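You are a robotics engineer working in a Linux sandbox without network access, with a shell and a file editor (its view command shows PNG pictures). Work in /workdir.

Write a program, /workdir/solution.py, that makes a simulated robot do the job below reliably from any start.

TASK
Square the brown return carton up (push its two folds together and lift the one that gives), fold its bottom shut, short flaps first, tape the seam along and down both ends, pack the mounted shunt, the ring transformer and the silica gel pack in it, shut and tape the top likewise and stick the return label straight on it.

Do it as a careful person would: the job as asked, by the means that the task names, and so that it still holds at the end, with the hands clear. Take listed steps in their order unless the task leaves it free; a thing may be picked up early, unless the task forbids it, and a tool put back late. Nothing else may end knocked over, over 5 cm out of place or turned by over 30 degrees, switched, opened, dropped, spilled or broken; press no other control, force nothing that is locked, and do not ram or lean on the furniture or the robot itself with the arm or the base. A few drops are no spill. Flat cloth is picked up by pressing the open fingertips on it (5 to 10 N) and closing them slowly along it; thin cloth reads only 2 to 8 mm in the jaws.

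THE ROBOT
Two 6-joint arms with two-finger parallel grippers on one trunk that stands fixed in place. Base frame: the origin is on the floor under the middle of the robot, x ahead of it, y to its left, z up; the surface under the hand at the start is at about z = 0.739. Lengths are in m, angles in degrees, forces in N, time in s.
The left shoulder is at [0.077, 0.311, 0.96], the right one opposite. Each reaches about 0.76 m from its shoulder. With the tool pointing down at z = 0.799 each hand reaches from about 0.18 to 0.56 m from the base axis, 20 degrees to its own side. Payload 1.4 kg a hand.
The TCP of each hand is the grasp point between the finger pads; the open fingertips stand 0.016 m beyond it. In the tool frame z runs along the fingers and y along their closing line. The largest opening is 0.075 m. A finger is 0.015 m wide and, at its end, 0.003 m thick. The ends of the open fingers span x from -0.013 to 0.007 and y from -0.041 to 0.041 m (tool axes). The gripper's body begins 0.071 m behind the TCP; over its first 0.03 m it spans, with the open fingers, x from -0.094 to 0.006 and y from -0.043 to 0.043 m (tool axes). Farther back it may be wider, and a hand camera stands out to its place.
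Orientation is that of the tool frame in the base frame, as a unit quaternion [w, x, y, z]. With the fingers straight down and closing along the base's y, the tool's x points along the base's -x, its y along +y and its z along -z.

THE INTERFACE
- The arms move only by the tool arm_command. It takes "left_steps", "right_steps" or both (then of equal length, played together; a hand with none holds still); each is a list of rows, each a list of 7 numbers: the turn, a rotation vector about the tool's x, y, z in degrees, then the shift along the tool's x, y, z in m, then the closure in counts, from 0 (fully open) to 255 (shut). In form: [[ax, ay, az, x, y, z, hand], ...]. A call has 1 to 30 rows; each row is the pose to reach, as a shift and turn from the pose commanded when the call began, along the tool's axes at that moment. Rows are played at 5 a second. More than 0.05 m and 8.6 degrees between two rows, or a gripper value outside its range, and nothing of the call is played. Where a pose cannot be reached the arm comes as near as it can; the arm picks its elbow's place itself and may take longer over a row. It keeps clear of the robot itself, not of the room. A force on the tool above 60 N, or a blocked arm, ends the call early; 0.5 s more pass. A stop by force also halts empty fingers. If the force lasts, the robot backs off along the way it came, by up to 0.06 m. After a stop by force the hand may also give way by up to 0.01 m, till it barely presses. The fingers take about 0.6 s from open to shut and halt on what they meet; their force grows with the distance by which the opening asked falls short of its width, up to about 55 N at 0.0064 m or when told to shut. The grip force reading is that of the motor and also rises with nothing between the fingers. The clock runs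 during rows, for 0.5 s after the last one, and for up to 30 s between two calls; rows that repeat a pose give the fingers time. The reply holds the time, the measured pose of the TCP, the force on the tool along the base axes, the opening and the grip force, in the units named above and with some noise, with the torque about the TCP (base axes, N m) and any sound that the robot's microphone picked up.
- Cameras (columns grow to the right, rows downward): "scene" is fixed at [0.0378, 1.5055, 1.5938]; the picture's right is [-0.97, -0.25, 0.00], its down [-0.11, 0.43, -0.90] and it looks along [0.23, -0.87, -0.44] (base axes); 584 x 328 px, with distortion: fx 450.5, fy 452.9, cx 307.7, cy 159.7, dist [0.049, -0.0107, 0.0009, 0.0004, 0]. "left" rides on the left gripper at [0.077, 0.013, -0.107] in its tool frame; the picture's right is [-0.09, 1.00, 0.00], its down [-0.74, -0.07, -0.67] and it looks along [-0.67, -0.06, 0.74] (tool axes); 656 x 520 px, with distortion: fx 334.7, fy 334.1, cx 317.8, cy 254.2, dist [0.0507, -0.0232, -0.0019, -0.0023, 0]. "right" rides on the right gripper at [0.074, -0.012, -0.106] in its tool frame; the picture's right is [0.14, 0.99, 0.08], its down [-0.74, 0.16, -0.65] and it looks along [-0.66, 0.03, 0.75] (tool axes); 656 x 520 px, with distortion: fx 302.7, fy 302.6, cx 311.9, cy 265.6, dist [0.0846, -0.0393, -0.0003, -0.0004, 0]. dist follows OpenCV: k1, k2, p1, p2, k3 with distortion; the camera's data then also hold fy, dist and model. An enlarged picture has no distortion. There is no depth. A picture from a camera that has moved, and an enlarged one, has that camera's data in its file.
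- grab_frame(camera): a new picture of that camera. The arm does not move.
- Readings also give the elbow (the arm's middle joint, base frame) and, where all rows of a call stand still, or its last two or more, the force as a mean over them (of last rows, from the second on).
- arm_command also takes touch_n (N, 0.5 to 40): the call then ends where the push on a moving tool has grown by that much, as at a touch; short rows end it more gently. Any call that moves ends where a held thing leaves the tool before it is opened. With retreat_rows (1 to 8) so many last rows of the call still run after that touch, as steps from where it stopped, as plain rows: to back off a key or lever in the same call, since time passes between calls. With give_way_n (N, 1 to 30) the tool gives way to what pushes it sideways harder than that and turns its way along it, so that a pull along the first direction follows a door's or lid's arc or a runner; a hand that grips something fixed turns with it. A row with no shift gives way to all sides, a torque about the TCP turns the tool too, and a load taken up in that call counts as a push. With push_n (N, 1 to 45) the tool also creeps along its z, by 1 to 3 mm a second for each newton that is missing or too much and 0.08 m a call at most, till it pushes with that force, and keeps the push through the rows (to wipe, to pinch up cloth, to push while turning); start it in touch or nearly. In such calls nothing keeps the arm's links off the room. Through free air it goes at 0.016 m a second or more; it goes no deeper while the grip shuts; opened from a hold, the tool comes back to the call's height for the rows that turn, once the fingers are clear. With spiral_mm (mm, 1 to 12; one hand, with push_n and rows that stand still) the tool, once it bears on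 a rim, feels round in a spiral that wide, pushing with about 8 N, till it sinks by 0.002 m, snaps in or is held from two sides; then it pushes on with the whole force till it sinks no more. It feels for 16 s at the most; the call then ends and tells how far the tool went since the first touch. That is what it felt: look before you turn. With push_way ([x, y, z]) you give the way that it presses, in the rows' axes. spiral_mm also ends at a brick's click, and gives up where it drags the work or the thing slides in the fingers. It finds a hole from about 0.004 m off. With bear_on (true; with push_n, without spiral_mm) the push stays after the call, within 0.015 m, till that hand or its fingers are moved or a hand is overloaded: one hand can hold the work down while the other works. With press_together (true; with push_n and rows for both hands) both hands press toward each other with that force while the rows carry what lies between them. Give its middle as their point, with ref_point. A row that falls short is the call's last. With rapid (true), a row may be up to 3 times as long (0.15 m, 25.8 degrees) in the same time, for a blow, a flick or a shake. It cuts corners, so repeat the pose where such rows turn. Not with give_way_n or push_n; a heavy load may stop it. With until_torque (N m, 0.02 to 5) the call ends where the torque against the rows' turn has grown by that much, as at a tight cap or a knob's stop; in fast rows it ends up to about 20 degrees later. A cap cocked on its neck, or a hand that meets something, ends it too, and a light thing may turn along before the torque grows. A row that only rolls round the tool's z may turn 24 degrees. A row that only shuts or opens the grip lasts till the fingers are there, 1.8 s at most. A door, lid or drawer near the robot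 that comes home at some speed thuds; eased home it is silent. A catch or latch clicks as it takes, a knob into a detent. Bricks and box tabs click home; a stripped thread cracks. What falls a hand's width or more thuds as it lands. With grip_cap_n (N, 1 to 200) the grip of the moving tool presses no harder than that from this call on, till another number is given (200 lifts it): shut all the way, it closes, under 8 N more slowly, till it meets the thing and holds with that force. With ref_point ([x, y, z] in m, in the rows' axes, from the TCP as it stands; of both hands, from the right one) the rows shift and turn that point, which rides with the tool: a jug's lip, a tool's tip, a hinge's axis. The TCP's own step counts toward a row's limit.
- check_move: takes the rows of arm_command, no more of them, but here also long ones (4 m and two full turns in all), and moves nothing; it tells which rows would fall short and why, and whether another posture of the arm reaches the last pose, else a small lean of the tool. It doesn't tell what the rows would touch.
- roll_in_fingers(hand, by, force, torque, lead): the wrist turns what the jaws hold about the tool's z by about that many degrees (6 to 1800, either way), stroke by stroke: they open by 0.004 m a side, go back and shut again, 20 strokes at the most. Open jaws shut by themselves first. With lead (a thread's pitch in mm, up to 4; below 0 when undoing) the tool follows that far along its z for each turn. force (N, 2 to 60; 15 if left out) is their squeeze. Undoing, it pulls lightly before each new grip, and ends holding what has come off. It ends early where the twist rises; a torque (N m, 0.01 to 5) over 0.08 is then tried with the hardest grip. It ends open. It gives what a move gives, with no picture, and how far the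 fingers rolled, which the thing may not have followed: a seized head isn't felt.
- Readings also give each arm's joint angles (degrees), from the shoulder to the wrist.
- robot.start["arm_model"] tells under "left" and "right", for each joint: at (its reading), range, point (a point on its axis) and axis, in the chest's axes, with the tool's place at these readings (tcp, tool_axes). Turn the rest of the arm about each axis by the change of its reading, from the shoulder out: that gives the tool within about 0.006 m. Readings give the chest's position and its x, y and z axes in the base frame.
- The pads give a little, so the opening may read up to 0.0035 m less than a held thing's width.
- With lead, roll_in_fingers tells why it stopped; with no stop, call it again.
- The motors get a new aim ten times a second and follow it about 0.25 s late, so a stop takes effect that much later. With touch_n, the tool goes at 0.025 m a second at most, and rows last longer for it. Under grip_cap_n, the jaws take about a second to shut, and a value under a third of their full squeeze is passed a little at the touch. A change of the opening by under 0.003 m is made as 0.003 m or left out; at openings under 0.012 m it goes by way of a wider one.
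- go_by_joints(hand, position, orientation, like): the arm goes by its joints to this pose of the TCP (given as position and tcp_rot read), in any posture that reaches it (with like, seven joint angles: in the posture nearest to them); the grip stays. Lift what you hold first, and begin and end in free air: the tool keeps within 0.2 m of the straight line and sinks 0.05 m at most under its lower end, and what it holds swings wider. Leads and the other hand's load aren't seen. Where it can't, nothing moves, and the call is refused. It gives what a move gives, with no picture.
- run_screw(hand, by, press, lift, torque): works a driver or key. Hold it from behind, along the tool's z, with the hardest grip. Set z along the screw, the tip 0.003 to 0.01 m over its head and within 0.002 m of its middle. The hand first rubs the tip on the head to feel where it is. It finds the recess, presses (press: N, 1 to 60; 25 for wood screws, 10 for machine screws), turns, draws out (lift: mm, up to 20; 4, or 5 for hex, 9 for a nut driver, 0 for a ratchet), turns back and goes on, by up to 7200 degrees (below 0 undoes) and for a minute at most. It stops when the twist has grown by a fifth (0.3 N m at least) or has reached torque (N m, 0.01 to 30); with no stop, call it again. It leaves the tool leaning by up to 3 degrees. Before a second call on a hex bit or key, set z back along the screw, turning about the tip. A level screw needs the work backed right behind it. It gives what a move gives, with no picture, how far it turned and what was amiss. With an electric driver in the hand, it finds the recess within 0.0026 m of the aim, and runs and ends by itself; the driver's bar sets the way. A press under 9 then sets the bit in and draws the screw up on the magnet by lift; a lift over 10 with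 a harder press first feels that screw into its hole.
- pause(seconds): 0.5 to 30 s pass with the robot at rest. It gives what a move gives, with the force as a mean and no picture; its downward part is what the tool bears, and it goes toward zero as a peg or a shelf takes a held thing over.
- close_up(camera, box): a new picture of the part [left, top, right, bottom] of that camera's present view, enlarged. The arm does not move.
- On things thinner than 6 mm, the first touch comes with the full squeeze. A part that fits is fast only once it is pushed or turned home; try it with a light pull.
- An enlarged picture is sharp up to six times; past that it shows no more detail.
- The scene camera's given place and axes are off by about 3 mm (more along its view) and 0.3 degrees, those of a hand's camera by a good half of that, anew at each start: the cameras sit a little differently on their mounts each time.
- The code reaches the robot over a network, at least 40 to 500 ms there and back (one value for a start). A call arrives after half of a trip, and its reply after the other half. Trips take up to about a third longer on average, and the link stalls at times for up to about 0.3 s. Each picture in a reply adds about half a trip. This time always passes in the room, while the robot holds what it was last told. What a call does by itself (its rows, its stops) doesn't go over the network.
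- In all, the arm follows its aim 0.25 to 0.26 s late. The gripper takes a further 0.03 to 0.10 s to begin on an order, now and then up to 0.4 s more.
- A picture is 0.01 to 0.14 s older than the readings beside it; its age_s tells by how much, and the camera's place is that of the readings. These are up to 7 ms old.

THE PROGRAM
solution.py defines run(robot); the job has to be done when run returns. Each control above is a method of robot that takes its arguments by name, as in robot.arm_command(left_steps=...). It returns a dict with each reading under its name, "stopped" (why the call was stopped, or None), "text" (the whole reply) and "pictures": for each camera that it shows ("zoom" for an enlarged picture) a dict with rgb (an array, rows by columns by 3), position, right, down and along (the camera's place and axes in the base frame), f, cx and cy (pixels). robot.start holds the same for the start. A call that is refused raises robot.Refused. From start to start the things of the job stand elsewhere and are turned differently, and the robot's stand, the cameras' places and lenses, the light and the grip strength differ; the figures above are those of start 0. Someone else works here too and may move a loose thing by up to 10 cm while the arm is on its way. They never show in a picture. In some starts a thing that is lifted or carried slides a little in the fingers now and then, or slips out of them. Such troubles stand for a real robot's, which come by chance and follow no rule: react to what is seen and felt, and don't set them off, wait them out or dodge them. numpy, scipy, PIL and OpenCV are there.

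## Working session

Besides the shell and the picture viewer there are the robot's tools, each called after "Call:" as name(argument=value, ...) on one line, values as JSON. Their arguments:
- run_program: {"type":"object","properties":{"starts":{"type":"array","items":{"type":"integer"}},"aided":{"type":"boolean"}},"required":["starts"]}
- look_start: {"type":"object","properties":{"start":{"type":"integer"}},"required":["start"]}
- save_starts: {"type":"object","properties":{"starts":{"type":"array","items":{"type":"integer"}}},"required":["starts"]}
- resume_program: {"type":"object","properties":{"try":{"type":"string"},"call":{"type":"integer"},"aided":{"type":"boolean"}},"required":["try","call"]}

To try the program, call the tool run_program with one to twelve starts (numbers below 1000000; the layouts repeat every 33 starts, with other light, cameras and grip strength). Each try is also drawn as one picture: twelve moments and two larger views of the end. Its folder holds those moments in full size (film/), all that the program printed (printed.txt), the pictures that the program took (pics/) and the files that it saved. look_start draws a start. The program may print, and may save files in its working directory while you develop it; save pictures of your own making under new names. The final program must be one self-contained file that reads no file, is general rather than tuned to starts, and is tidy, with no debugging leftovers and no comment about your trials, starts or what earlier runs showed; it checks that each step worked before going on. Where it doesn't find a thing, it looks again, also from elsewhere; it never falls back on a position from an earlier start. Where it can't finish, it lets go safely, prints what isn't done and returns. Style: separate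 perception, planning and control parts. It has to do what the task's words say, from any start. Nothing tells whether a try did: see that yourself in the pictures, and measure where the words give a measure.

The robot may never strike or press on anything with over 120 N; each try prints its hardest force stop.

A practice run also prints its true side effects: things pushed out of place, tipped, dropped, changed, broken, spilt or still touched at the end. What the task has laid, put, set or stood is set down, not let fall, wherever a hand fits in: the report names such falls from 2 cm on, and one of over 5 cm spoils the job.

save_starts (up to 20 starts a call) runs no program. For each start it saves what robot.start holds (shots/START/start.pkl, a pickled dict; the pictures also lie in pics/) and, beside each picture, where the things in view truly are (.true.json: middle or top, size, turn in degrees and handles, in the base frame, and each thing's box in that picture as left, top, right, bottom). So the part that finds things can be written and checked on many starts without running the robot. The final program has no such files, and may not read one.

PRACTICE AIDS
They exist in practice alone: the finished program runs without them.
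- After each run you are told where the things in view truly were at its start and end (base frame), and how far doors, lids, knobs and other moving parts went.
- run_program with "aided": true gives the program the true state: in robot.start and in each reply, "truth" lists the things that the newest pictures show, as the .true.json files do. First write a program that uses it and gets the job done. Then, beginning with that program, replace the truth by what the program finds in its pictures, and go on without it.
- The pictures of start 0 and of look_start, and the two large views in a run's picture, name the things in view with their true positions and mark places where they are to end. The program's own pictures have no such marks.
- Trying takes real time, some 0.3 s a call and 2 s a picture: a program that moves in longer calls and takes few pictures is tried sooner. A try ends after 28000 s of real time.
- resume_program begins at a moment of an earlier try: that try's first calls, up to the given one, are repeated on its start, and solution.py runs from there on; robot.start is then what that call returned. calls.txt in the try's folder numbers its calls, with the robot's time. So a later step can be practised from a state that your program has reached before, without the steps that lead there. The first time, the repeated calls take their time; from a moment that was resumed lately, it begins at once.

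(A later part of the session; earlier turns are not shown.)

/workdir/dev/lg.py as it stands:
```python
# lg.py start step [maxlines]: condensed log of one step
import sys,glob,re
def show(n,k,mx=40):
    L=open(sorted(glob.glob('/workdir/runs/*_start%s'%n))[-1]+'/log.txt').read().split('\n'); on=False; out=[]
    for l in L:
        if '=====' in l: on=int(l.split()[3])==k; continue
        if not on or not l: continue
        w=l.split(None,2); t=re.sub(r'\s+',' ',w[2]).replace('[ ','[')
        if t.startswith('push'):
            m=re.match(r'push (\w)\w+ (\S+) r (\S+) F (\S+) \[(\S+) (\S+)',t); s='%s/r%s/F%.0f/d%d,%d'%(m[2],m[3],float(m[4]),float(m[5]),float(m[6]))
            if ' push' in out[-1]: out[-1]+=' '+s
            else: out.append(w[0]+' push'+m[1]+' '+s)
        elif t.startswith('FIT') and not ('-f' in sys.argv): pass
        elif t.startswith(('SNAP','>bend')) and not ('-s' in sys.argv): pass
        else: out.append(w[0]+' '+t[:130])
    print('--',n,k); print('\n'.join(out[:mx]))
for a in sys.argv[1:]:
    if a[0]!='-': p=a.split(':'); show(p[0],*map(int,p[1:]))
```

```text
truly, at the start (base frame, m): brown return carton middle [0.489, 0.125, 0.747], turned -80.0 degrees; mounted shunt middle [0.491, 0.417, 0.76], turned -88.0 degrees; brown return carton inside top [0.441, 0.117, 0.824], turned -80.0 degrees; ring transformer middle [0.707, 0.185, 0.764], turned -98.0 degrees; silica gel pack middle [0.705, 0.329, 0.761], turned 49.0 degrees; return label middle [0.583, -0.429, 0.821], turned -127.0 degrees; brown return carton left bottom flap middle [0.395, 0.145, 0.754], turned to 0.0 degrees (shut 90.0, open 0.0); brown return carton front bottom flap middle [0.397, 0.109, 0.747], turned to 0.0 degrees (shut 90.0, open 0.0); brown return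 carton back bottom flap middle [0.423, -0.038, 0.757], turned to 0.0 degrees (shut 90.0, open 0.0); brown return carton left wall middle [0.483, 0.16, 0.754], turned to 2.0 degrees (shut 90.0, open 0.0); brown return carton right bottom flap middle [0.433, -0.072, 0.75], turned to -0.0 degrees (shut 90.0, open 0.0); brown return carton left top flap middle [0.572, 0.176, 0.754], turned to 0.0 degrees (shut 90.0, open 0.0); brown return carton back wall middle [0.515, -0.022, 0.757], turned to 178.0 degrees (shut 90.0, open 0.0); brown return carton front top flap middle [0.582, 0.142, 0.747], turned to 0.0 degrees (shut 90.0, open 0.0); brown return carton back top flap middle [0.608, -0.006, 0.757], turned to 0.0 degrees (shut 90.0, open 0.0); red tape gun middle [0.594, -0.266, 0.775], turned -14.0 degrees
truly, at the end (base frame, m): brown return carton middle [0.426, -0.103, 0.803], turned 151.0 degrees; return label middle [0.441, -0.055, 0.861], turned -119.0 degrees; brown return carton front top flap middle [0.444, -0.069, 0.859], turned to 90.3 degrees (shut 90.0, open 0.0); label feeder middle [0.604, -0.445, 0.783], turned -127.0 degrees; brown return carton right wall middle [0.361, 0.02, 0.803], turned to 87.4 degrees (shut 90.0, open 0.0); brown return carton right top flap middle [0.395, 0.003, 0.85], turned to 97.3 degrees (shut 90.0, open 0.0); brown return carton left top flap middle [0.524, -0.07, 0.853], turned to 92.1 degrees (shut 90.0, open 0.0); red tape gun middle [0.596, -0.265, 0.775], turned -16.0 degrees
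truly, parts that move: brown return carton left bottom flap turns from 90 (shut) to 0 (open) degrees: 0 at the start, 0 to 161.5 on the way, 89.7 at the end; brown return carton front bottom flap turns from 90 (shut) to 0 (open) degrees: 0 at the start, -2.8 to 90.5 on the way, 90 at the end; brown return carton back bottom flap turns from 90 (shut) to 0 (open) degrees: 0 at the start, -7 to 90.4 on the way, 90 at the end; brown return carton left wall turns from 90 (shut) to 0 (open) degrees: 2 at the start, 2 to 135 on the way, 87.4 at the end; brown return carton right bottom flap turns from 90 (shut) to 0 (open) degrees: -0 at the start, -0.5 to 153.2 on the way, 89.7 at the end; brown return carton left top flap turns from 90 (shut) to 0 (open) degrees: 0 at the start, -2.9 to 153.7 on the way, 92.1 at the end; brown return carton back wall turns from 90 (shut) to 0 (open) degrees: 178 at the start, 45 to 178 on the way, 92.6 at the end; brown return carton front top flap turns from 90 (shut) to 0 (open) degrees: 0 at the start, -7.4 to 90.4 on the way, 90.3 at the end
Trouble while trying to pack the silica gel pack: a move was stopped: stopped in row 7 (left hand): the held thing left the tool; the commanded pose is now the measured one.
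Trouble while trying to pack the silica gel pack: a move was stopped: stopped in row 4 (left hand): the held thing left the tool; the commanded pose is now the measured one.
DONE
real 3331 cpu 135

start 274: the program ran to its end; ended at 1972 s after 855 calls; force stops 0; side effects: none; picture: runs/084_start274/film.png
truly, at the start (base frame, m): brown return carton middle [0.438, 0.078, 0.741], turned -86.0 degrees; mounted shunt middle [0.48, 0.294, 0.755], turned 171.0 degrees; brown return carton inside top [0.389, 0.074, 0.818], turned -86.0 degrees; ring transformer middle [0.608, 0.338, 0.758], turned -124.0 degrees; silica gel pack middle [0.622, 0.187, 0.753], turned -145.0 degrees; return label middle [0.577, -0.429, 0.814], turned -86.0 degrees; brown return carton back bottom flap middle [0.354, -0.078, 0.75], turned to 0.0 degrees (shut 90.0, open 0.0); brown return carton front bottom flap middle [0.344, 0.071, 0.741], turned to 0.0 degrees (shut 90.0, open 0.0); brown return carton back wall middle [0.448, -0.072, 0.75], turned to 178.0 degrees (shut 90.0, open 0.0); brown return carton left bottom flap middle [0.346, 0.107, 0.747], turned to 0.0 degrees (shut 90.0, open 0.0); brown return carton left wall middle [0.436, 0.113, 0.747], turned to 2.0 degrees (shut 90.0, open 0.0); brown return carton left top flap middle [0.526, 0.119, 0.747], turned to 0.0 degrees (shut 90.0, open 0.0); brown return carton back top flap middle [0.542, -0.066, 0.75], turned to 0.0 degrees (shut 90.0, open 0.0); brown return carton front top flap middle [0.532, 0.084, 0.741], turned to 0.0 degrees (shut 90.0, open 0.0); red tape gun middle [0.46, -0.297, 0.768], turned 27.0 degrees
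truly, at the end (base frame, m): brown return carton middle [0.436, -0.107, 0.796], turned 152.0 degrees; return label middle [0.456, -0.055, 0.855], turned -119.0 degrees; red tape gun middle [0.464, -0.296, 0.768], turned 46.0 degrees; brown return carton front top flap middle [0.454, -0.073, 0.852], turned to 90.3 degrees (shut 90.0, open 0.0); label feeder middle [0.603, -0.428, 0.777], turned -86.0 degrees; brown return carton right top flap middle [0.406, -0.002, 0.848], turned to 91.0 degrees (shut 90.0, open 0.0); brown return carton left top flap middle [0.534, -0.075, 0.847], turned to 92.0 degrees (shut 90.0, open 0.0); brown return carton right wall middle [0.371, 0.015, 0.796], turned to 87.5 degrees (shut 90.0, open 0.0)
truly, parts that move: brown return carton back bottom flap turns from 90 (shut) to 0 (open) degrees: 0 at the start, -4.5 to 90.4 on the way, 90 at the end; brown return carton front bottom flap turns from 90 (shut) to 0 (open) degrees: 0 at the start, -2.8 to 90.4 on the way, 90 at the end; brown return carton back wall turns from 90 (shut) to 0 (open) degrees: 178 at the start, 45 to 178 on the way, 92.5 at the end; brown return carton left bottom flap turns from 90 (shut) to 0 (open) degrees: 0 at the start, 0 to 157.4 on the way, 89.7 at the end; brown return carton left wall turns from 90 (shut) to 0 (open) degrees: 2 at the start, 2 to 135 on the way, 87.5 at the end; brown return carton left top flap turns from 90 (shut) to 0 (open) degrees: 0 at the start, -5 to 151.6 on the way, 92 at the end; brown return carton back top flap turns from 90 (shut) to 0 (open) degrees: 0 at the start, -6.4 to 90.4 on the way, 90.3 at the end; brown return carton front top flap turns from 90 (shut) to 0 (open) degrees: 0 at the start, -7.9 to 90.4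 on the way, 90.3 at the end
Trouble while trying to tape the bottom: a move was stopped: stopped in row 6 (right hand): the held thing left the tool; the commanded pose is now the measured one.
DONE
real 2838 cpu 120

start 285: the program ran to its end; ended at 879 s after 361 calls; force stops 0; side effects: none; picture: runs/084_start285/film.png
truly, at the start (base frame, m): brown return carton middle [0.49, 0.09, 0.751], turned -118.0 degrees; mounted shunt middle [0.477, 0.356, 0.764], turned 151.0 degrees; brown return carton inside top [0.446, 0.113, 0.827], turned -118.0 degrees; ring transformer middle [0.376, 0.284, 0.766], turned 3.0 degrees; silica gel pack middle [0.693, 0.295, 0.763], turned 164.0 degrees; return label middle [0.369, -0.491, 0.824], turned -72.0 degrees; brown return carton right bottom flap middle [0.325, -0.032, 0.753], turned to -0.0 degrees (shut 90.0, open 0.0); brown return carton back bottom flap middle [0.337, 0.001, 0.76], turned to 0.0 degrees (shut 90.0, open 0.0); brown return carton right wall middle [0.404, -0.074, 0.753], turned to 2.0 degrees (shut 90.0, open 0.0); brown return carton back wall middle [0.42, -0.043, 0.76], turned to 178.0 degrees (shut 90.0, open 0.0); brown return carton left bottom flap middle [0.427, 0.163, 0.757], turned to 0.0 degrees (shut 90.0, open 0.0); brown return carton front bottom flap middle [0.407, 0.134, 0.751], turned to 0.0 degrees (shut 90.0, open 0.0); brown return carton back top flap middle [0.504, -0.086, 0.76], turned to 0.0 degrees (shut 90.0, open 0.0); brown return carton left wall middle [0.506, 0.121, 0.757], turned to 2.0 degrees (shut 90.0, open 0.0); red tape gun middle [0.422, -0.303, 0.778], turned 8.0 degrees; brown return carton front top flap middle [0.573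, 0.046, 0.751], turned to 0.0 degrees (shut 90.0, open 0.0)
truly, at the end (base frame, m): brown return carton middle [0.49, 0.09, 0.751], turned -118.0 degrees; mounted shunt middle [0.477, 0.356, 0.764], turned 151.0 degrees; brown return carton inside top [0.446, 0.113, 0.827], turned -118.0 degrees; ring transformer middle [0.376, 0.284, 0.766], turned 3.0 degrees; silica gel pack middle [0.693, 0.295, 0.763], turned 164.0 degrees; return label middle [0.369, -0.491, 0.824], turned -72.0 degrees; brown return carton back bottom flap middle [0.337, 0.001, 0.76], turned to 0.0 degrees (shut 90.0, open 0.0); brown return carton front bottom flap middle [0.407, 0.134, 0.751], turned to 0.0 degrees (shut 90.0, open 0.0); brown return carton left bottom flap middle [0.427, 0.163, 0.757], turned to 0.0 degrees (shut 90.0, open 0.0); brown return carton right bottom flap middle [0.325, -0.032, 0.753], turned to -0.0 degrees (shut 90.0, open 0.0); brown return carton back wall middle [0.42, -0.043, 0.76], turned to 178.0 degrees (shut 90.0, open 0.0); brown return carton left wall middle [0.506, 0.121, 0.757], turned to 2.0 degrees (shut 90.0, open 0.0); brown return carton right wall middle [0.404, -0.074, 0.753], turned to 2.0 degrees (shut 90.0, open 0.0); label feeder middle [0.394, -0.483, 0.786], turned -72.0 degrees; red tape gun middle [0.422, -0.303, 0.778], turned 8.0 degrees; brown return carton back top flap middle [0.504, -0.086, 0.76], turned to 0.0 degrees (shut 90.0, open 0.0)
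truly, parts that move: brown return carton right bottom flap turns from 90 (shut) to 0 (open) degrees: -0 at the start, -0 to -0 on the way, -0 at the end; brown return carton back bottom flap turns from 90 (shut) to 0 (open) degrees: 0 at the start, 0 to 0 on the way, 0 at the end; brown return carton right wall turns from 90 (shut) to 0 (open) degrees: 2 at the start, 2 to 2 on the way, 2 at the end; brown return carton back wall turns from 90 (shut) to 0 (open) degrees: 178 at the start, 178 to 178 on the way, 178 at the end; brown return carton left bottom flap turns from 90 (shut) to 0 (open) degrees: 0 at the start, 0 to 0 on the way, 0 at the end; brown return carton front bottom flap turns from 90 (shut) to 0 (open) degrees: 0 at the start, 0 to 0 on the way, 0 at the end; brown return carton back top flap turns from 90 (shut) to 0 (open) degrees: 0 at the start, 0 to 0 on the way, 0 at the end; brown return carton left wall turns from 90 (shut) to 0 (open) degrees: 2 at the start, 2 to 2 on the way, 2 at the end
Trouble while trying to find the things: the pictures of the flat carton disagree.
Trouble while trying to find the things: the pictures of the flat carton disagree.
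Trouble while trying to find the things: the pictures of the flat carton disagree.
Trouble while trying to find the things: the pictures of the flat carton disagree.
Trouble while trying to find the things: the pictures of the flat carton disagree.
Trouble while trying to find the things: the pictures of the flat carton disagree.
Trouble while trying to find the things: the pictures of the flat carton disagree.
Trouble while trying to find the things: the pictures of the flat carton disagree.
FAILED 0 find the things
real 823 cpu 30
```

```bash
cd /workdir && cp -r src bak/src084 && ls runs | tail -14 && python3 dev/lg.py 285:0:80
```

```text
083_start237
083_start253
084_start264
084_start265
084_start266
084_start267
084_start268
084_start269
084_start270
084_start271
084_start272
084_start273
084_start274
084_start285
-- 285 0
8 FLAT None
10 FLAT None
12 FLAT None
17 FLAT ERR [7 10 -9] r [-0. 0. 3.7] op 0.0 fl [0 0 0 0 0 0 0 0]
47 FAIL calibrate the pictures of the flat carton disagree
47 TROUBLE Trouble while trying to find the things: the pictures of the flat carton disagree.
47 >let_go
54 FLAT None
56 FLAT None
58 FLAT None
62 FLAT ERR [8 10 -9] r [-0. 0. 2.8] op 0.0 fl [0 0 0 0 0 0 0 0]
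91 FAIL calibrate the pictures of the flat carton disagree
91 TROUBLE Trouble while trying to find the things: the pictures of the flat carton disagree.
91 >let_go
98 FLAT None
100 FLAT None
102 FLAT None
106 FLAT ERR [1 13 -9] r [-0. 0. 2.7] op 0.0 fl [0 0 0 0 0 0 0 0]
136 FAIL calibrate the pictures of the flat carton disagree
136 TROUBLE Trouble while trying to find the things: the pictures of the flat carton disagree.
136 >let_go
143 FLAT None
145 FLAT None
147 FLAT None
151 FLAT None
153 FLAT None
155 FLAT ERR [4 9 -9] r [-0. 0. 4.1] op 0.0 fl [0 0 0 0 0 0 0 0]
184 FAIL calibrate the pictures of the flat carton disagree
184 TROUBLE Trouble while trying to find the things: the pictures of the flat carton disagree.
184 >let_go
191 FLAT None
193 FLAT None
195 FLAT None
200 FLAT ERR [3 15 -9] r [-0. 0. 2.2] op 0.0 fl [0 0 0 0 0 0 0 0]
228 FAIL calibrate the pictures of the flat carton disagree
228 TROUBLE Trouble while trying to find the things: the pictures of the flat carton disagree.
228 >let_go
235 FLAT None
237 FLAT None
239 FLAT None
243 FLAT ERR [2 13 -9] r [-0. 0. 2.3] op 0.0 fl [0 0 0 0 0 0 0 0]
271 FAIL calibrate the pictures of the flat carton disagree
271 TROUBLE Trouble while trying to find the things: the pictures of the flat carton disagree.
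271 >let_go
278 FLAT None
280 FLAT None
282 FLAT None
285 FLAT ERR [5 10 -9] r [-0. 0. 2.3] op 0.0 fl [0 0 0 0 0 0 0 0]
310 FAIL calibrate the pictures of the flat carton disagree
310 TROUBLE Trouble while trying to find the things: the pictures of the flat carton disagree.
310 >let_go
317 FLAT None
319 FLAT None
321 FLAT None
325 FLAT ERR [3 15 -9] r [-0. 0. 2.8] op 0.0 fl [0 0 0 0 0 0 0 0]
357 FAIL calibrate the pictures of the flat carton disagree
357 TROUBLE Trouble while trying to find the things: the pictures of the flat carton disagree.
357 >let_go
```

```bash
cd /workdir && cat src/c_*.py
```

```text
# ======================================================================== perception: pictures and edge fitting


class View:
    """A picture with its camera. `free` marks the pixels that the robot does not hide."""

    def __init__(self, camera, picture, pose, joints=None):
        self.camera, self.rgb, self.pose, self.joints = camera, picture['rgb'], pose, joints
        self.f = np.array([picture['f'], picture.get('fy', picture['f'])])
        self.c = np.array([picture['cx'], picture['cy']])
        self.dist = np.array(picture.get('dist', np.zeros(5)), float)
        self.free = np.ones(self.rgb.shape[:2], np.uint8)
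        log = np.log(cv2.GaussianBlur(self.rgb.astype(np.float32), (0, 0), 0.8) + 6)
        self.colour = np.dstack([log[..., :2].mean(2), log[..., 0] - log[..., 1], log[..., 1] - log[..., 2]])
        self.glare = np.float32(ramp(self.rgb.max(2), 244.0, 252) * ramp(self.rgb.min(2), 185.0, 215))
        self.grey = self.tint = self.card = None

    def _pixels(self, d):
        z = np.maximum(d[..., 2], 1e-3)
        x, y = np.clip(d[..., 0] / z, -3, 3), np.clip(d[..., 1] / z, -3, 3)
        k1, k2, p1, p2, k3 = self.dist
        r2 = np.minimum(x * x + y * y, 2.2)
        k = 1 + r2 * (k1 + r2 * (k2 + r2 * k3))
        return self.c + self.f * np.stack([x * k + 2 * p1 * x * y + p2 * (r2 + 2 * x * x),
                                           y * k + p1 * (r2 + 2 * y * y) + 2 * p2 * x * y], -1)

    def project(self, points):
        return self._pixels(self.pose.local(points))

    def depth(self, points):
        return self.pose.local(points)[..., 2]

    def rays(self, pixels):
        pixels = np.asarray(pixels, float)
        d = np.concatenate([(pixels - self.c) / self.f, np.ones(pixels.shape[:-1] + (1,))], -1)
        for _ in range(4):
            d[..., :2] += (pixels - self._pixels(d)) / self.f
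        return d @ self.pose.R.T

    def on_plane(self, pixels, height):
        d = self.rays(pixels)
        return self.pose.p + d * ((height - self.pose.p[2]) / np.minimum(d[..., 2], -1e-3))[..., None]

    def hide(self, points, grow=4):
        """Mark the convex hull of these points as hidden."""
        points = points[self.depth(points) > 0.01]
        if len(points) > 2:
            hull = cv2.convexHull(self.project(points).astype(np.int32))
            cv2.fillConvexPoly(self.free, hull, 0)
            cv2.polylines(self.free, [hull], True, 0, 2 * grow)

    def hide_balls(self, centres, radii):
        for pixel, depth, radius in zip(self.project(centres), self.depth(centres), radii):
            if depth > radius:
                cv2.circle(self.free, tuple(int(c) for c in pixel), int(self.f[0] * (radius + 0.008) / depth), 0, -1)

    @staticmethod
    def sample(image, pixels):
        shape = pixels.shape[:-1]
        grid = pixels.reshape(-1, shape[-1], 2).astype(np.float32)
        values = cv2.remap(image, grid[..., 0], grid[..., 1], cv2.INTER_LINEAR, borderMode=cv2.BORDER_CONSTANT)
        return values.reshape(shape + image.shape[2:])

    def sees(self, points):
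        return (self.depth(points) > 0.03) & (self.sample(self.free, self.project(points)) > 0)

    def balance(self, grey=None, tint=None):
        """Find the hue of the table and of the card, unless they are given, and how like card each pixel is."""
        colours = self.colour[(self.free > 0) & (self.glare == 0)][::7]
        hues = colours[colours[:, 0] > np.percentile(colours[:, 0], 35), 1:]
        if grey is None:
            counts, a, b = np.histogram2d(*hues.T, bins=30, range=[[-.25, .2], [-.15, .3]])
            i, j = np.unravel_index(cv2.GaussianBlur(counts, (0, 0), 1.5).argmax(), counts.shape)
            grey = np.array([a[i], b[j]]) + 0.0075
        if tint is None:
            brown = hues[np.all((hues - grey > [.1, .15]) & (hues - grey < [.3, .45]), 1)] - grey
            tint = np.median(brown, 0) if len(brown) > 100 else np.array([.19, .29])
        self.grey, self.tint = grey, tint
        self.colour[..., 1:] += self.glare[..., None] * (grey - self.colour[..., 1:])
        hue = self.colour[..., 1:] - grey
        along, off = hue @ tint / (tint @ tint), np.abs(hue @ [tint[1], -tint[0]]) / norm(tint)
        self.card = (ramp(along, .4, .7) * ramp(along, 1.9, 1.6) * ramp(off, .16, .1)).astype(np.float32)


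def ramp(value, zero, one):
    return np.clip((value - zero) / (one - zero), 0, 1)


AGAINST_ROOM, AGAINST_CUT, AGAINST_CARD = range(3)


def visible_rims(view, panels, spacing=7):
    """Visible points on the rims of the panels' broad faces.

    Gives each point's panel, its place on that, its pixel, the outward normal and what lies beyond it."""
    index, local, along, inward = [], [], [], []
    for b, (c, R, h) in enumerate(zip(panels.C, panels.R, panels.H)):
        to_camera = view.pose.p - c
        for axis, s in itertools.product((0, 1), (-1, 1)):
            n = int(np.clip(2 * h[axis] * view.f[0] / norm(to_camera) / spacing, 3, 30))
            place = np.zeros((n, 3))
            place[:, axis] = (np.arange(n) + 0.5) / n * 1.9 - 0.95
            place[:, 1 - axis], place[:, 2] = s, np.sign(to_camera @ R[:, 2])
            index += [b] * n
            local.append(place)
            along += [R[:, axis]] * n
            inward += [-s * R[:, 1 - axis]] * n
    index, local = np.array(index), np.vstack(local)
    points = panels.points(index, local)
    pixels = view.project(points)
    normal = unit(view.project(points + 1e-3 * np.array(along)) - pixels) @ [[0, 1], [-1, 0]]
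    normal *= -np.sign(((view.project(points + 1e-3 * np.array(inward)) - pixels) * normal).sum(1))[:, None]
    keep = view.sees(points)
    index, local, pixels, normal, points = (a[keep] for a in (index, local, pixels, normal, points))
    if not keep.any():
        return index, local, pixels, normal, index
    t_in, panel, axis_in, face_in = panels.cast(view.pose.p, view.rays(pixels - 2 * normal))
    t_out, _, axis_out, face_out = panels.cast(view.pose.p, view.rays(pixels + 1.2 * normal))
    flush = (axis_out == 2) & ((face_in * face_out).sum(1) > 0.94) & (np.abs(t_out - view.depth(points)) < 0.008)
    keep = np.isfinite(t_in) & (panel == index) & (axis_in == 2) & ~flush
    beyond = np.where(np.isinf(t_out), AGAINST_ROOM, np.where(axis_out != 2, AGAINST_CUT, AGAINST_CARD))
    return tuple(a[keep] for a in (index, local, pixels, normal, beyond))


def rim_scores(view, pixels, normal, beyond, reach):
    """How much the picture looks like the expected rim, for each point and each offset along its normal."""
    steps = np.arange(-reach - 3, reach + 4.0)
    sideways = np.array([-2, 0, 2.0])[:, None, None] * (normal @ [[0, 1], [-1, 0]])[:, None, None]
    grid = pixels[:, None, None] + steps[:, None] * normal[:, None, None] + sideways
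    colour, card = view.sample(view.colour, grid).mean(1), view.sample(view.card, grid).mean(1)
    free = view.sample(view.free, grid).min(1) > 0
    change = colour[:, 4:-2] - colour[:, 2:-4]
    light, hue = change[..., 0], np.maximum(-change[..., 1] - change[..., 2], 0)
    strength = np.choose(beyond[:, None], [np.hypot(1.5 * hue, 0.5 * light) * (1 - 0.8 * card[:, 6:]),
                                           np.maximum(-light, 0) + 0.7 * hue, 1.5 * np.abs(light)])
    score = np.minimum(card[:, 1:-5], card[:, :-6]) * strength / (strength + 0.12)
    return np.where(free[:, :-6] & free[:, 6:], score, 0.15)


def best_offsets(slopes, scores, start, rng):
    """The step, in spreads, that brings the most points onto their rims: a narrowing random search."""
    size, reach = slopes.shape[1], scores.shape[1] // 2
    steps, rows = np.arange(-reach, reach + 1.0), np.arange(len(slopes))
    cov = np.linalg.inv(np.eye(size) + slopes.T @ slopes / len(slopes) / (0.5 * reach) ** 2)
    best = mean = np.zeros(size)
    for k in range(14):
        blur = np.exp(-0.5 * ((steps[:, None] - steps) / max(0.8, 0.22 * reach * 0.78 ** k)) ** 2)
        smooth = np.pad(scores ** 2 @ (blur / blur.sum(0) ** 0.7), ((0, 0), (1, 1)))
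        tries = np.vstack([best, mean, rng.multivariate_normal(mean, cov, 400, method='cholesky')])
        offsets = np.clip(np.rint(tries @ slopes.T + reach + 1), 0, 2 * reach + 2).astype(int)
        top = tries[np.argsort(0.5 * ((tries + start) ** 2).sum(1) - smooth[rows, offsets].sum(1))[:40]]
        best, mean, cov = top[0], top[:20].mean(0), 0.6 * np.cov(top.T).reshape(size, size) + 0.35 * cov
    return best


class Fit:
    """Parameters that bring a model's rims onto the edges in some pictures.

    model(x) gives the panels for each view. `share` is the part of the `count` rim points that found an edge."""

    def __init__(self, views, model, spread, reaches=(30, 10, 4), seed=0):
        spread, rng = np.asarray(spread, float), np.random.default_rng(seed)
        size = len(spread)
        self.x, self.cov, self.share, self.count = np.zeros(size), np.diag(spread ** 2), 0.0, 0
        for stage, reach in enumerate(reaches + (3,)):
            panels, nudged = model(self.x), [model(self.x + 0.01 * spread * e) for e in np.eye(size)]
            slopes, scores = [], []
            for k, view in enumerate(views):
                index, local, pixels, normal, beyond = visible_rims(view, panels[k])
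                if len(index):
                    moved = np.array([view.project(m[k].points(index, local)) for m in nudged])
                    slopes.append(100 * ((moved - pixels) * normal).sum(2).T)
                    scores.append(rim_scores(view, pixels, normal, beyond, reach))
            if not slopes:
                self.share, self.count = 0.0, 0
                return
            slopes, scores, start = np.vstack(slopes), np.vstack(scores), self.x / spread
            step = best_offsets(slopes, scores, start, rng) if stage < len(reaches) else np.zeros(size)
            steps = np.arange(-reach, reach + 1.0)
            for _ in range(5):
                near = scores ** 3 * np.exp(-0.5 * ((steps - (slopes @ step)[:, None]) / 1.5) ** 2)
                total = near.sum(1)
                target, weight = near @ steps / (total + 1e-9), 0.5 * total / (total + 0.1)
                information = slopes.T @ (slopes * weight[:, None]) + np.eye(size)
                step = np.linalg.solve(information, slopes.T @ (weight * target) - start)
            self.x = self.x + step * spread
            self.cov = np.linalg.inv(information) * np.outer(spread, spread)
            self.share, self.count = float((weight > 0.25).mean()), len(slopes)


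def nudge(x, about):
    """The motion by x[:3] with a turn of x[3:6] degrees about a point."""
    return Pose(np.zeros(3)).turned(turn_matrix(x[3:6]), about) + x[:3]


class Calibration:
    """The errors of both arms and of their cameras, found from pictures of the flat carton."""

    JITTER = np.diag(np.array([.001] * 3 + [.17] * 3) ** 2)

    def __init__(self, start):
        self.arms = {h: ArmModel(h, read_pose(start, h).inverse() * camera_pose(start['pictures'][h])) for h in HANDS}
        self.sightings = []

    def camera(self, hand, joints):
        return self.arms[hand].tool(joints) * self.arms[hand].camera_mount()

    def sight(self, view, carton):
        """Measure where the camera is against the flat carton. Tells whether that worked."""
        flat, known = carton_panels(2).at(carton), self.count(view.camera) > 0
        spread, reaches = ([.008] * 3 + [2] * 3, (35, 10, 4)) if known else ([.015] * 3 + [4] * 3, (60, 15, 4))
        fits = [Fit([view], lambda x: [flat.at(nudge(x, view.pose.p))], spread, reaches, seed) for seed in range(2)]
        fit = max(fits, key=lambda f: f.share * f.count)
        if fit.share < 0.7 or fit.count < 40:
            return False
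        seen = nudge(fit.x, view.pose.p) * carton
        weight = np.linalg.cholesky(np.linalg.inv(2 * fit.cov + self.JITTER)).T @ np.kron(np.eye(2), seen.R)
        self.sightings.append((view.camera, view.joints, seen.inverse() * view.pose, weight))
        return True

    def solve(self, carton):
        """Fit all errors and the carton's place, and give that. A sighting at odds with several others is dropped."""
        spread = np.concatenate([ArmModel.SPREAD, ArmModel.SPREAD, [.1, .1, .02, 20]])
        mean = np.concatenate([ArmModel.MEAN, ArmModel.MEAN, np.zeros(4)])

        def unpack(z):
            x = mean + z * spread
            self.arms['left'].x, self.arms['right'].x = x[:18], x[18:36]
            return Pose(carton.p + x[36:39], rot(Z, x[39]) @ carton.R)

        def misfits(z):
            to_carton, rows = unpack(z).inverse(), []
            for name, joints, seen, weight in self.sightings:
                expected = to_carton * self.camera(name, joints)
                rows.append(weight @ np.concatenate([expected.p - seen.p, turn_vector(expected.R @ seen.R.T)]))
            return np.array(rows)

        z = least_squares(lambda z: np.concatenate([misfits(z).ravel(), z]), np.zeros(len(spread)), max_nfev=4).x
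        misfit = norm(misfits(z))
        if misfit.max() > 6 and self.count(self.sightings[misfit.argmax()][0]) > 3:
            del self.sightings[misfit.argmax()]
            return self.solve(carton)
        return unpack(z)

    def count(self, camera):
        return sum(name == camera for name, *_ in self.sightings)


def read_pose(reply, hand):
    w, x, y, z = reply[hand + '_tcp_rot']
    return Pose(reply[hand + '_position'], Rotation.from_quat([x, y, z, w]).as_matrix())


def camera_pose(picture):
    axes = np.column_stack([picture['right'], picture['down'], picture['along']])
    return Pose(picture['position'], Rotation.from_matrix(axes).as_matrix())
```

```bash
cd /workdir && cat src/h_*.py
```

```text
# ======================================================================== control: getting about and looking round

UNSEEN = (Boxes.between([.2, -1, 0], [1.2, 1, .8]) + Boxes.between([.68, -1, 0], [1.2, 1, 1.03])
          + Boxes.between([.15, -1, 0], [1.2, -.5, 2]))
REST = np.array([-17.0, -3, 95, 84, 90, -17])


class Workcell:
    """The robot, with what it knows of the things around it."""

    def __init__(self, robot):
        self.bot, self.things, self.carton, self.packed = Control(robot), {}, None, {}
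        self.table, self.fixed, self.doubts = 0.74, UNSEEN, []
        self.desk = self.half_width = self.spot = self.lying_spot = None
        self.rng = np.random.default_rng(1)

    def lay_out(self, desk, half_width, leaflet):
        """Note the table, what stands beside and on it, and the spots where the carton is worked on."""
        self.desk, self.half_width = desk, half_width
        sides = Boxes.between([-.2, -2, -1], [1, -half_width - .01, 2]) + Boxes.between([.3, half_width, -1], [1, 2, 2])
        self.fixed = sides.at(desk) + LEAFLET.at(leaflet)
        edge = desk.p @ desk.R[:, 0] / desk.R[0, 0]
        self.spot, self.lying_spot = (np.array([x + max(0, edge - 0.33), 0, self.table]) for x in (0.43, 0.47))

    def table_box(self):
        return Boxes.between([-1, -2, 0], [2, 2, self.table])

    def off_table(self):
        before, beside = Boxes.between([-1, -2, -1], [0, 2, 1]), Boxes.between([-1, self.half_width, -1], [1, 2, 1])
        return (before + beside).at(self.desk)

    def contents(self):
        return sum(self.packed.values(), Boxes()).at(self.carton.pose)

    def room(self, *ignore):
        parts = {name: thing.boxes() for name, thing in self.things.items() if thing.grip is None}
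        parts.update(table=self.table_box(), carton=self.carton.panels if self.carton else Boxes())
        return sum((boxes for name, boxes in parts.items() if name not in ignore), self.fixed)

    def space(self, hand, alone=False):
        arm = self.bot[hand]
        return Space(arm.model, arm.tool_balls(), self.room(), None if alone else self.bot[OTHER[hand]].keep_out())

    def travel(self, hand, pose):
        goal = self.bot[hand].model.joints([pose])[0]
        if joint_margin(goal) < -6:
            raise Failure('a pose is out of the %s arm\'s reach' % hand)
        self.take_posture(hand, goal)

    def take_posture(self, hand, goal):
        """Go to these joint angles by a free way. The other arm makes room if it is idle."""
        arm, other = self.bot[hand], self.bot[OTHER[hand]]
        arm.idle = False
        line = arm_balls(arm.model, np.linspace(arm.q, goal, 12)[2:], arm.tool_balls())
        if other.idle and ball_gaps(line, other.balls()).min() < 0.06:
            self.rest(other.hand)
        self.bot.follow(hand, self.space(hand).find_way(arm.q, goal, 0.04 if arm.weight else 0.025))

    def rest(self, *hands):
        for hand in hands:
            if norm(self.bot[hand].aim - REST) > 2:
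                self.take_posture(hand, REST)
            self.bot[hand].idle = True

    def outlooks(self, hand, target, distances, lowest, tilts):
        """Joint angles at which this hand's camera has a free view of a point, its lines of sight and their tilts."""
        model, other = self.bot[hand].model, self.bot[OTHER[hand]]
        limits = np.transpose([(0, 360), (lowest, 90), distances, (0, 360), tilts])
        around, up, far, spin, tilt = self.rng.uniform(*limits, (5000, 5)).T
        toward = rot(Z, around) @ rot(Y, -up)
        lines = far[:, None] * toward[..., 0]
        cameras = Pose(target + lines, toward @ frame(-X, x=Y) @ rot(Z, spin) @ rot(X, -tilt))
        q = model.joints(cameras * model.mount.inverse())
        good = np.flatnonzero(joint_margin(q) > 6)
        good = good[self.space(hand, alone=other.idle).clearance(q[good]) > 0.04]
        if self.carton and norm((target - self.carton.middle)[:2]) > 0.15:
            on_the_way = target + np.linspace(0.2 * lines[good], lines[good], 12)
            good = good[self.carton.panels.distance(on_the_way).min(0) > 0.04]
        if not len(good):
            raise Failure('the %s camera cannot get a view' % hand)
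        return q[good], lines[good], tilt[good]

    def watch(self, hand, target, distance, way=Z):
        """A picture of a point, taken as nearly as is handy from this distance and direction."""
        arm = self.bot[hand]
        q, lines, tilt = self.outlooks(hand, target, (0.85 * distance, 1.3 * distance), 25, (14, 25))
        fitness = unit(lines) @ unit(way) - np.abs(norm(lines) - distance) + tilt / 150 - norm(q - arm.q) / 1500
        self.take_posture(hand, q[fitness.argmax()])
        arm.idle = True
        return self.bot.look(hand)

    def find_flat(self):
        """Look for the flat carton, from one side after the other."""
        near = np.array([0.45, 0.03, self.table])
        for hand, way in itertools.product(HANDS, (Z, Z - 0.5 * X, Z + 0.5 * Y)):
            self.rest(OTHER[hand])
            view = self.watch(hand, near, 0.47, way)
            pose = find_flat_carton(view, self.table, near)
            if pose is not None:
                self.carton = Carton(pose)
                return
            card = view.on_plane(np.argwhere(view.card * view.free > 0.8)[::9, ::-1], self.table)
            card = card[norm(card - near) < 0.35]
            near = np.median(card, 0) if len(card) > 200 else near
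        raise Failure('the carton was not found')

    def calibrate(self, count=7):
        """Find the arms' and cameras' errors from pictures of the flat carton in many postures, and give those."""
        calibration, views = self.bot.calibration, []
        calibration.sightings = []
        for hand in HANDS:
            self.rest(OTHER[hand])
            views.append(self.watch(hand, self.carton.middle, 0.47))
            self.bot.hues[hand] = views[-1].grey, views[-1].tint
            postures = self.outlooks(hand, self.carton.middle, (0.3, 0.4), 35, (12, 18))[0]
            for q in varied_postures(postures, self.bot[hand].q, count, 4):
                self.take_posture(hand, q)
                views.append(self.bot.look(hand))
                if calibration.sight(views[-1], self.carton.pose):
                    self.carton = Carton(calibration.solve(self.carton.pose))
                if calibration.count(hand) == count:
                    break
            if calibration.count(hand) < count - 1:
                raise Failure('the pictures of the flat carton disagree')
        self.table = self.carton.pose.p[2] - CARD / 2
        for view in views:
            view.pose = calibration.camera(view.camera, view.joints)
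        return views

    def survey(self):
        """Find the carton, the robot's own errors, the table and all loose things."""
        for hand in HANDS:
            self.bot.anchor(hand)
            self.bot.grip(hand, SHUT)
        self.things, self.carton, self.bot.hues, self.fixed = {}, None, {}, UNSEEN
        self.find_flat()
        views = self.calibrate()
        for hand in ('right', 'left'):
            views += [self.watch(hand, self.carton.middle * [0, 1, 1] + [x, y * SIDE[hand], 0], 0.42)
                      for x, y in ((0.58, 0.3), (0.46, 0.45))]
            self.rest(hand)
        desk, half_width = self.see_table(views)
        self.lay_out(desk, half_width, find_leaflet(views, desk))
        for name in (GUN, LABEL) + GOODS:
            self.things[name] = self.search(name, views)

    def see_table(self, views):
        """The table's frame and half width, with more pictures of its left end as long as no side edge shows."""
        for y in (0.55, 0.62, 0.68, 0.6):
            desk, half_width, shown = find_table(views, np.array([*self.carton.middle[:2], self.table]))
            if shown > 0.17:
                return desk, half_width
            views.append(self.watch('left', np.array([0.48, y, self.table]), 0.42))
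        raise Failure('the edges of the table were not found')

    def past_carton(self, view):
        view.hide(self.carton.panels.corners().reshape(-1, 3))
        return view

    def taken(self, name):
        """Where a thing cannot lie."""
        return self.room(name, 'table') + self.off_table()

    def search(self, name, views=()):
        """Find a thing on its side of the table, with more pictures from elsewhere as long as it doesn't show."""
        hand, views = BUILDS[name].hand, list(views)
        middle, taken = self.desk([0.25, 0.33 * SIDE[hand], 0]), self.taken(name)
        for x, y in ((0, 0), (0.18, -0.2), (0.15, 0.12), (-0.1, 0.12), (-0.1, -0.2), (0.1, -0.1), (0, 0)):
            seen = find_lying(name, views, self.table, middle, 0.36, taken)
            near = seen.pose.p if seen else middle + [x, y * SIDE[hand], 0]
            views.append(self.past_carton(self.watch(hand, near, 0.3 if seen else 0.38)))
            seen = find_lying(name, views[-1:], self.table, near, 0.03 if seen else 0.25, taken)
            if seen:
                return seen
        raise Failure('the %s was not found' % name)

    def see(self, thing):
        """Find a thing anew."""
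        view = self.past_carton(self.watch(thing.hand, thing.pose.p, 0.32))
        seen = find_lying(thing.name, [view], self.table, thing.pose.p, 0.14, self.taken(thing.name))
        seen = seen or self.search(thing.name, [view])
        thing.pose, thing.face, thing.lost = seen.pose, seen.face, False

    def glance(self, thing):
        """Tell from where the hand is whether a thing still lies in its place, and note that more exactly."""
        sighting = confirm_thing(thing, self.past_carton(self.bot.look(thing.hand)))
        if sighting is None or norm(sighting.pose.p - thing.pose.p) > 0.02 or sighting.pose.angle_to(thing.pose) > 15:
            return False
        thing.pose = sighting.pose
        return True

    def find_inside(self, thing):
        """Tell whether a thing shows on the floor of the open carton, and note where."""
        floor, looks = carton_floor(self), PACKED_SHUNT if thing.name == SHUNT else thing.name
        for x, y in (SLOTS[thing.name], (-0.04, 0), (0.04, 0)):
            view = self.watch(thing.hand, floor([x, y, 0.02]), 0.38, floor.R @ [-x, -y, 0.25])
            sighting = find_thing(looks, [view], floor.p[2], floor.p, 0.1)
            if sighting:
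                thing.pose = sighting.pose
                return True
        return False

    def within_walls(self, thing):
        return np.all(np.abs(carton_floor(self).local(thing.pose.p)[:2]) < [LENGTH / 2, WIDTH / 2])

    def note_packed(self, thing):
        self.packed[thing.name] = self.things.pop(thing.name).boxes().at(self.carton.pose.inverse())

    def carton_view(self, hand):
        target = np.array([*self.carton.middle[:2], self.carton.panels.corners()[..., 2].max() - 0.05])
        return self.watch(hand, target, 0.42, [-0.25, 0.65 * SIDE[hand], 0.72])

    def see_carton(self):
        """Fit the carton's state to new pictures, and give those. It may have slid, or be as one of `doubts`."""
        for k in range(3):
            views, guesses = [self.carton_view(hand) for hand in HANDS], [self.carton] + self.doubts
            may_topple = k > 0 and self.carton.upper_end is not None and not self.packed
            carton, share = locate_carton(views, guesses + self.carton.toppled(self.table) * may_topple)
            if share > 0.45 and norm((carton.middle - self.carton.middle)[:2]) < 0.09:
                self.carton, self.doubts = carton, []
                return views
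            guesses = [guess.moved(guess.slide(carton.middle, 0.0)) for guess in guesses]
            self.carton, *self.doubts = [carton] * int(share > 0.45) + guesses
        raise Failure('the carton was not found')

    def expect(self, carton):
        """Look at the carton after work that should have left it in this state."""
        self.carton, self.doubts = carton, [self.carton] + [doubt for doubt in self.doubts if doubt is not carton]
        return self.see_carton()

    def check_carton(self, hand):
        """Make sure from where a hand is that the carton is still in its place."""
        carton, fit = fit_carton([self.bot.look(hand)], self.carton, 0.008, 2.0, 3.0)
        if fit.count > 30 and (fit.share < 0.3 or norm(carton.middle - self.carton.middle) > 0.018):
            raise Failure('the carton has moved')
```

```bash
cd /workdir && cat dev/v.py; cat dev/d.py; ls runs/084_start285 | head -80; ls runs/084_start285/view_* | sed 's/.*view_//;s/.pkl//' | sort -n | head -30 | tr '\n' ' '
```

```text
# v.py start cols scale calls...  (views of the newest run; prefix s = snap)
exec(open('/workdir/dev/d.py').read())
ims=[]; n=int(sys.argv[1])
for a in sys.argv[4:]:
    if ':' in a: n,a=a.split(':'); n=int(n)
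    if a[0]=='s':
        for f in sorted(glob.glob(rd(n)+'/snap_*%s*.jpg'%a[1:])): im=np.array(Image.open(f)); ims.append(tag(cv2.resize(im,(656,int(656*im.shape[0]/im.shape[1]))),f.split('snap_')[1][:-4]))
    else:
        v,c,*_=V(n,int(a.rstrip('c'))); im=v.rgb.copy()
        if a[-1]=='c': draw(im,v,c.panels)
        h,w=im.shape[:2]; an=np.degrees(np.arctan2(v.pose.R[2,0],-v.pose.R[2,1])); ims.append(tag(cv2.warpAffine(im,cv2.getRotationMatrix2D((w/2,h/2),180*(abs(an)>90),1),(w,h)),'%d:%s'%(n,a)))
mont(ims,int(sys.argv[2]),float(sys.argv[3]))
import sys,glob,json,pickle,time
from PIL import Image
exec(''.join(open(f).read() for f in sorted(glob.glob('/workdir/src/*.py'))))
exec(open('/workdir/dev/hooks.py').read())
def loadpic(f):
    c=json.load(open(f[:-4]+'.json')); c['rgb']=np.array(Image.open(f).convert('RGB')); return c
def save(im,f='/workdir/dev/m.png'): Image.fromarray(im).save(f)
def truth(n):
    T={}
    for f in glob.glob(f'/workdir/shots/{n}/pics/*.true.json'):
        d=json.load(open(f)); d=d.get('things',d) if isinstance(d,dict) else d
        for t in d: T[t['name'].replace('brown return carton ','')]=t
    return T
def mont(ims,cols,sc=1):
    ims=[cv2.resize(i,None,fx=sc,fy=sc,interpolation=cv2.INTER_AREA if sc<1 else cv2.INTER_CUBIC) for i in ims]
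    h=max(i.shape[0] for i in ims);w=max(i.shape[1] for i in ims); M=np.zeros((-(-len(ims)//cols)*h,cols*w,3),np.uint8)
    for k,i in enumerate(ims): r,c=divmod(k,cols); M[r*h:r*h+i.shape[0],c*w:c*w+i.shape[1]]=i
    save(M)
def start_views(n):
    class R: start=pickle.load(open(f'/workdir/shots/{n}/start.pkl','rb'))
    b=Control(R); return b,{c:b.view(c,R.start['pictures'][c]) for c in('scene','left','right')}
def rd(n,run='*'): return sorted(glob.glob('/workdir/runs/%s_start%d'%(run,n)))[-1]
def V(n,k,run='*'):
    "view, believed carton, true carton, true things, arms, things"
    d=undump(sorted(glob.glob('/workdir/runs/%s_start%d/view_%04d.pkl'%(run,n,k)))[-1]); return (fat(d[0]),*d[1:])
def draw(im,v,boxes,col=(0,255,0)):
    for c in boxes.corners():
        if v.depth(c).min()>.02:
            p=v.project(c).astype(int)
            for i,j in itertools.combinations(range(8),2):
                if bin(i^j).count('1')==1 and (i&1 or boxes.H[:,2].max()>.003): cv2.line(im,tuple(map(int,p[i])),tuple(map(int,p[j])),col,1)
    return im
def tag(im,t): im=np.ascontiguousarray(im); cv2.putText(im,str(t),(4,30),0,1,(255,255,0),2); return im
def calls(n,a,b,run='*'):
    for k,st,kw,o in [(l[0],l[2],l[3],l[4]) for l in pickle.load(open(rd(n,run)+'/log.pkl','rb')) if a<=l[0]<=b and 'left_position' in l[4]]:
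        print(k,[s for s in st if s not in('_play','move','go','<lambda>')][-1],*['%s %s F%s w%.0f'%(h[0].upper() if h+'_steps' in kw else h[0],(np.array(o[h+'_position'])*1e3).round().astype(int),np.round(o[h+'_force']).astype(int),o[h+'_grip_width']*1e3) for h in HANDS],o.get('heard',''))
def tolds(n,run='*'):
    "call -> (told poses, reply)"
    T={}; out={}
    for k,f,st,kw,o in pickle.load(open(rd(n,run)+'/log.pkl','rb')):
        if f=='go_by_joints': w,x,y,z=kw['orientation']; T[kw['hand']]=Pose(kw['position'],Rotation.from_quat([x,y,z,w]).as_matrix())
        rows={h:Pose.row([T[h]*Pose(r[3:6],turn_matrix(r[:3])) for r in kw[h+'_steps']]) for h in T if h+'_steps' in kw}
        T.update({h:r[-1] for h,r in rows.items()}); out[k]=(dict(T),o,rows)
    return out
Arm.shortfalls=[]
calls.txt
film
film.png
log.pkl
log.txt
pics
printed.txt
solution.py
view_0008.pkl
view_0010.pkl
view_0012.pkl
view_0017.pkl
view_0021.pkl
view_0023.pkl
view_0025.pkl
view_0027.pkl
view_0030.pkl
view_0032.pkl
view_0034.pkl
view_0036.pkl
view_0040.pkl
view_0043.pkl
view_0045.pkl
view_0047.pkl
view_0054.pkl
view_0056.pkl
view_0058.pkl
view_0062.pkl
view_0066.pkl
view_0068.pkl
view_0070.pkl
view_0072.pkl
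view_0074.pkl
view_0076.pkl
view_0078.pkl
view_0080.pkl
view_0083.pkl
view_0086.pkl
view_0089.pkl
view_0091.pkl
view_0098.pkl
view_0100.pkl
view_0102.pkl
view_0106.pkl
view_0111.pkl
view_0113.pkl
view_0115.pkl
view_0117.pkl
view_0120.pkl
view_0122.pkl
view_0124.pkl
view_0126.pkl
view_0129.pkl
view_0131.pkl
view_0133.pkl
view_0136.pkl
view_0143.pkl
view_0145.pkl
view_0147.pkl
view_0151.pkl
view_0153.pkl
view_0155.pkl
view_0160.pkl
view_0162.pkl
view_0164.pkl
view_0166.pkl
view_0168.pkl
view_0171.pkl
view_0173.pkl
view_0175.pkl
view_0177.pkl
view_0179.pkl
view_0181.pkl
view_0184.pkl
view_0191.pkl
view_0193.pkl
view_0195.pkl
view_0200.pkl
view_0205.pkl
view_0207.pkl
0008 0010 0012 0017 0021 0023 0025 0027 0030 0032 0034 0036 0040 0043 0045 0047 0054 0056 0058 0062 0066 0068 0070 0072 0074 0076 0078 0080 0083 0086 
```

```bash
cd /workdir && python3 dev/v.py 285 4 0.55 8 10 12 17 21c 23c 25c 27c 30c 32c 34c 36c 40c 43c 45c 47c
```

```text
(no output)
```

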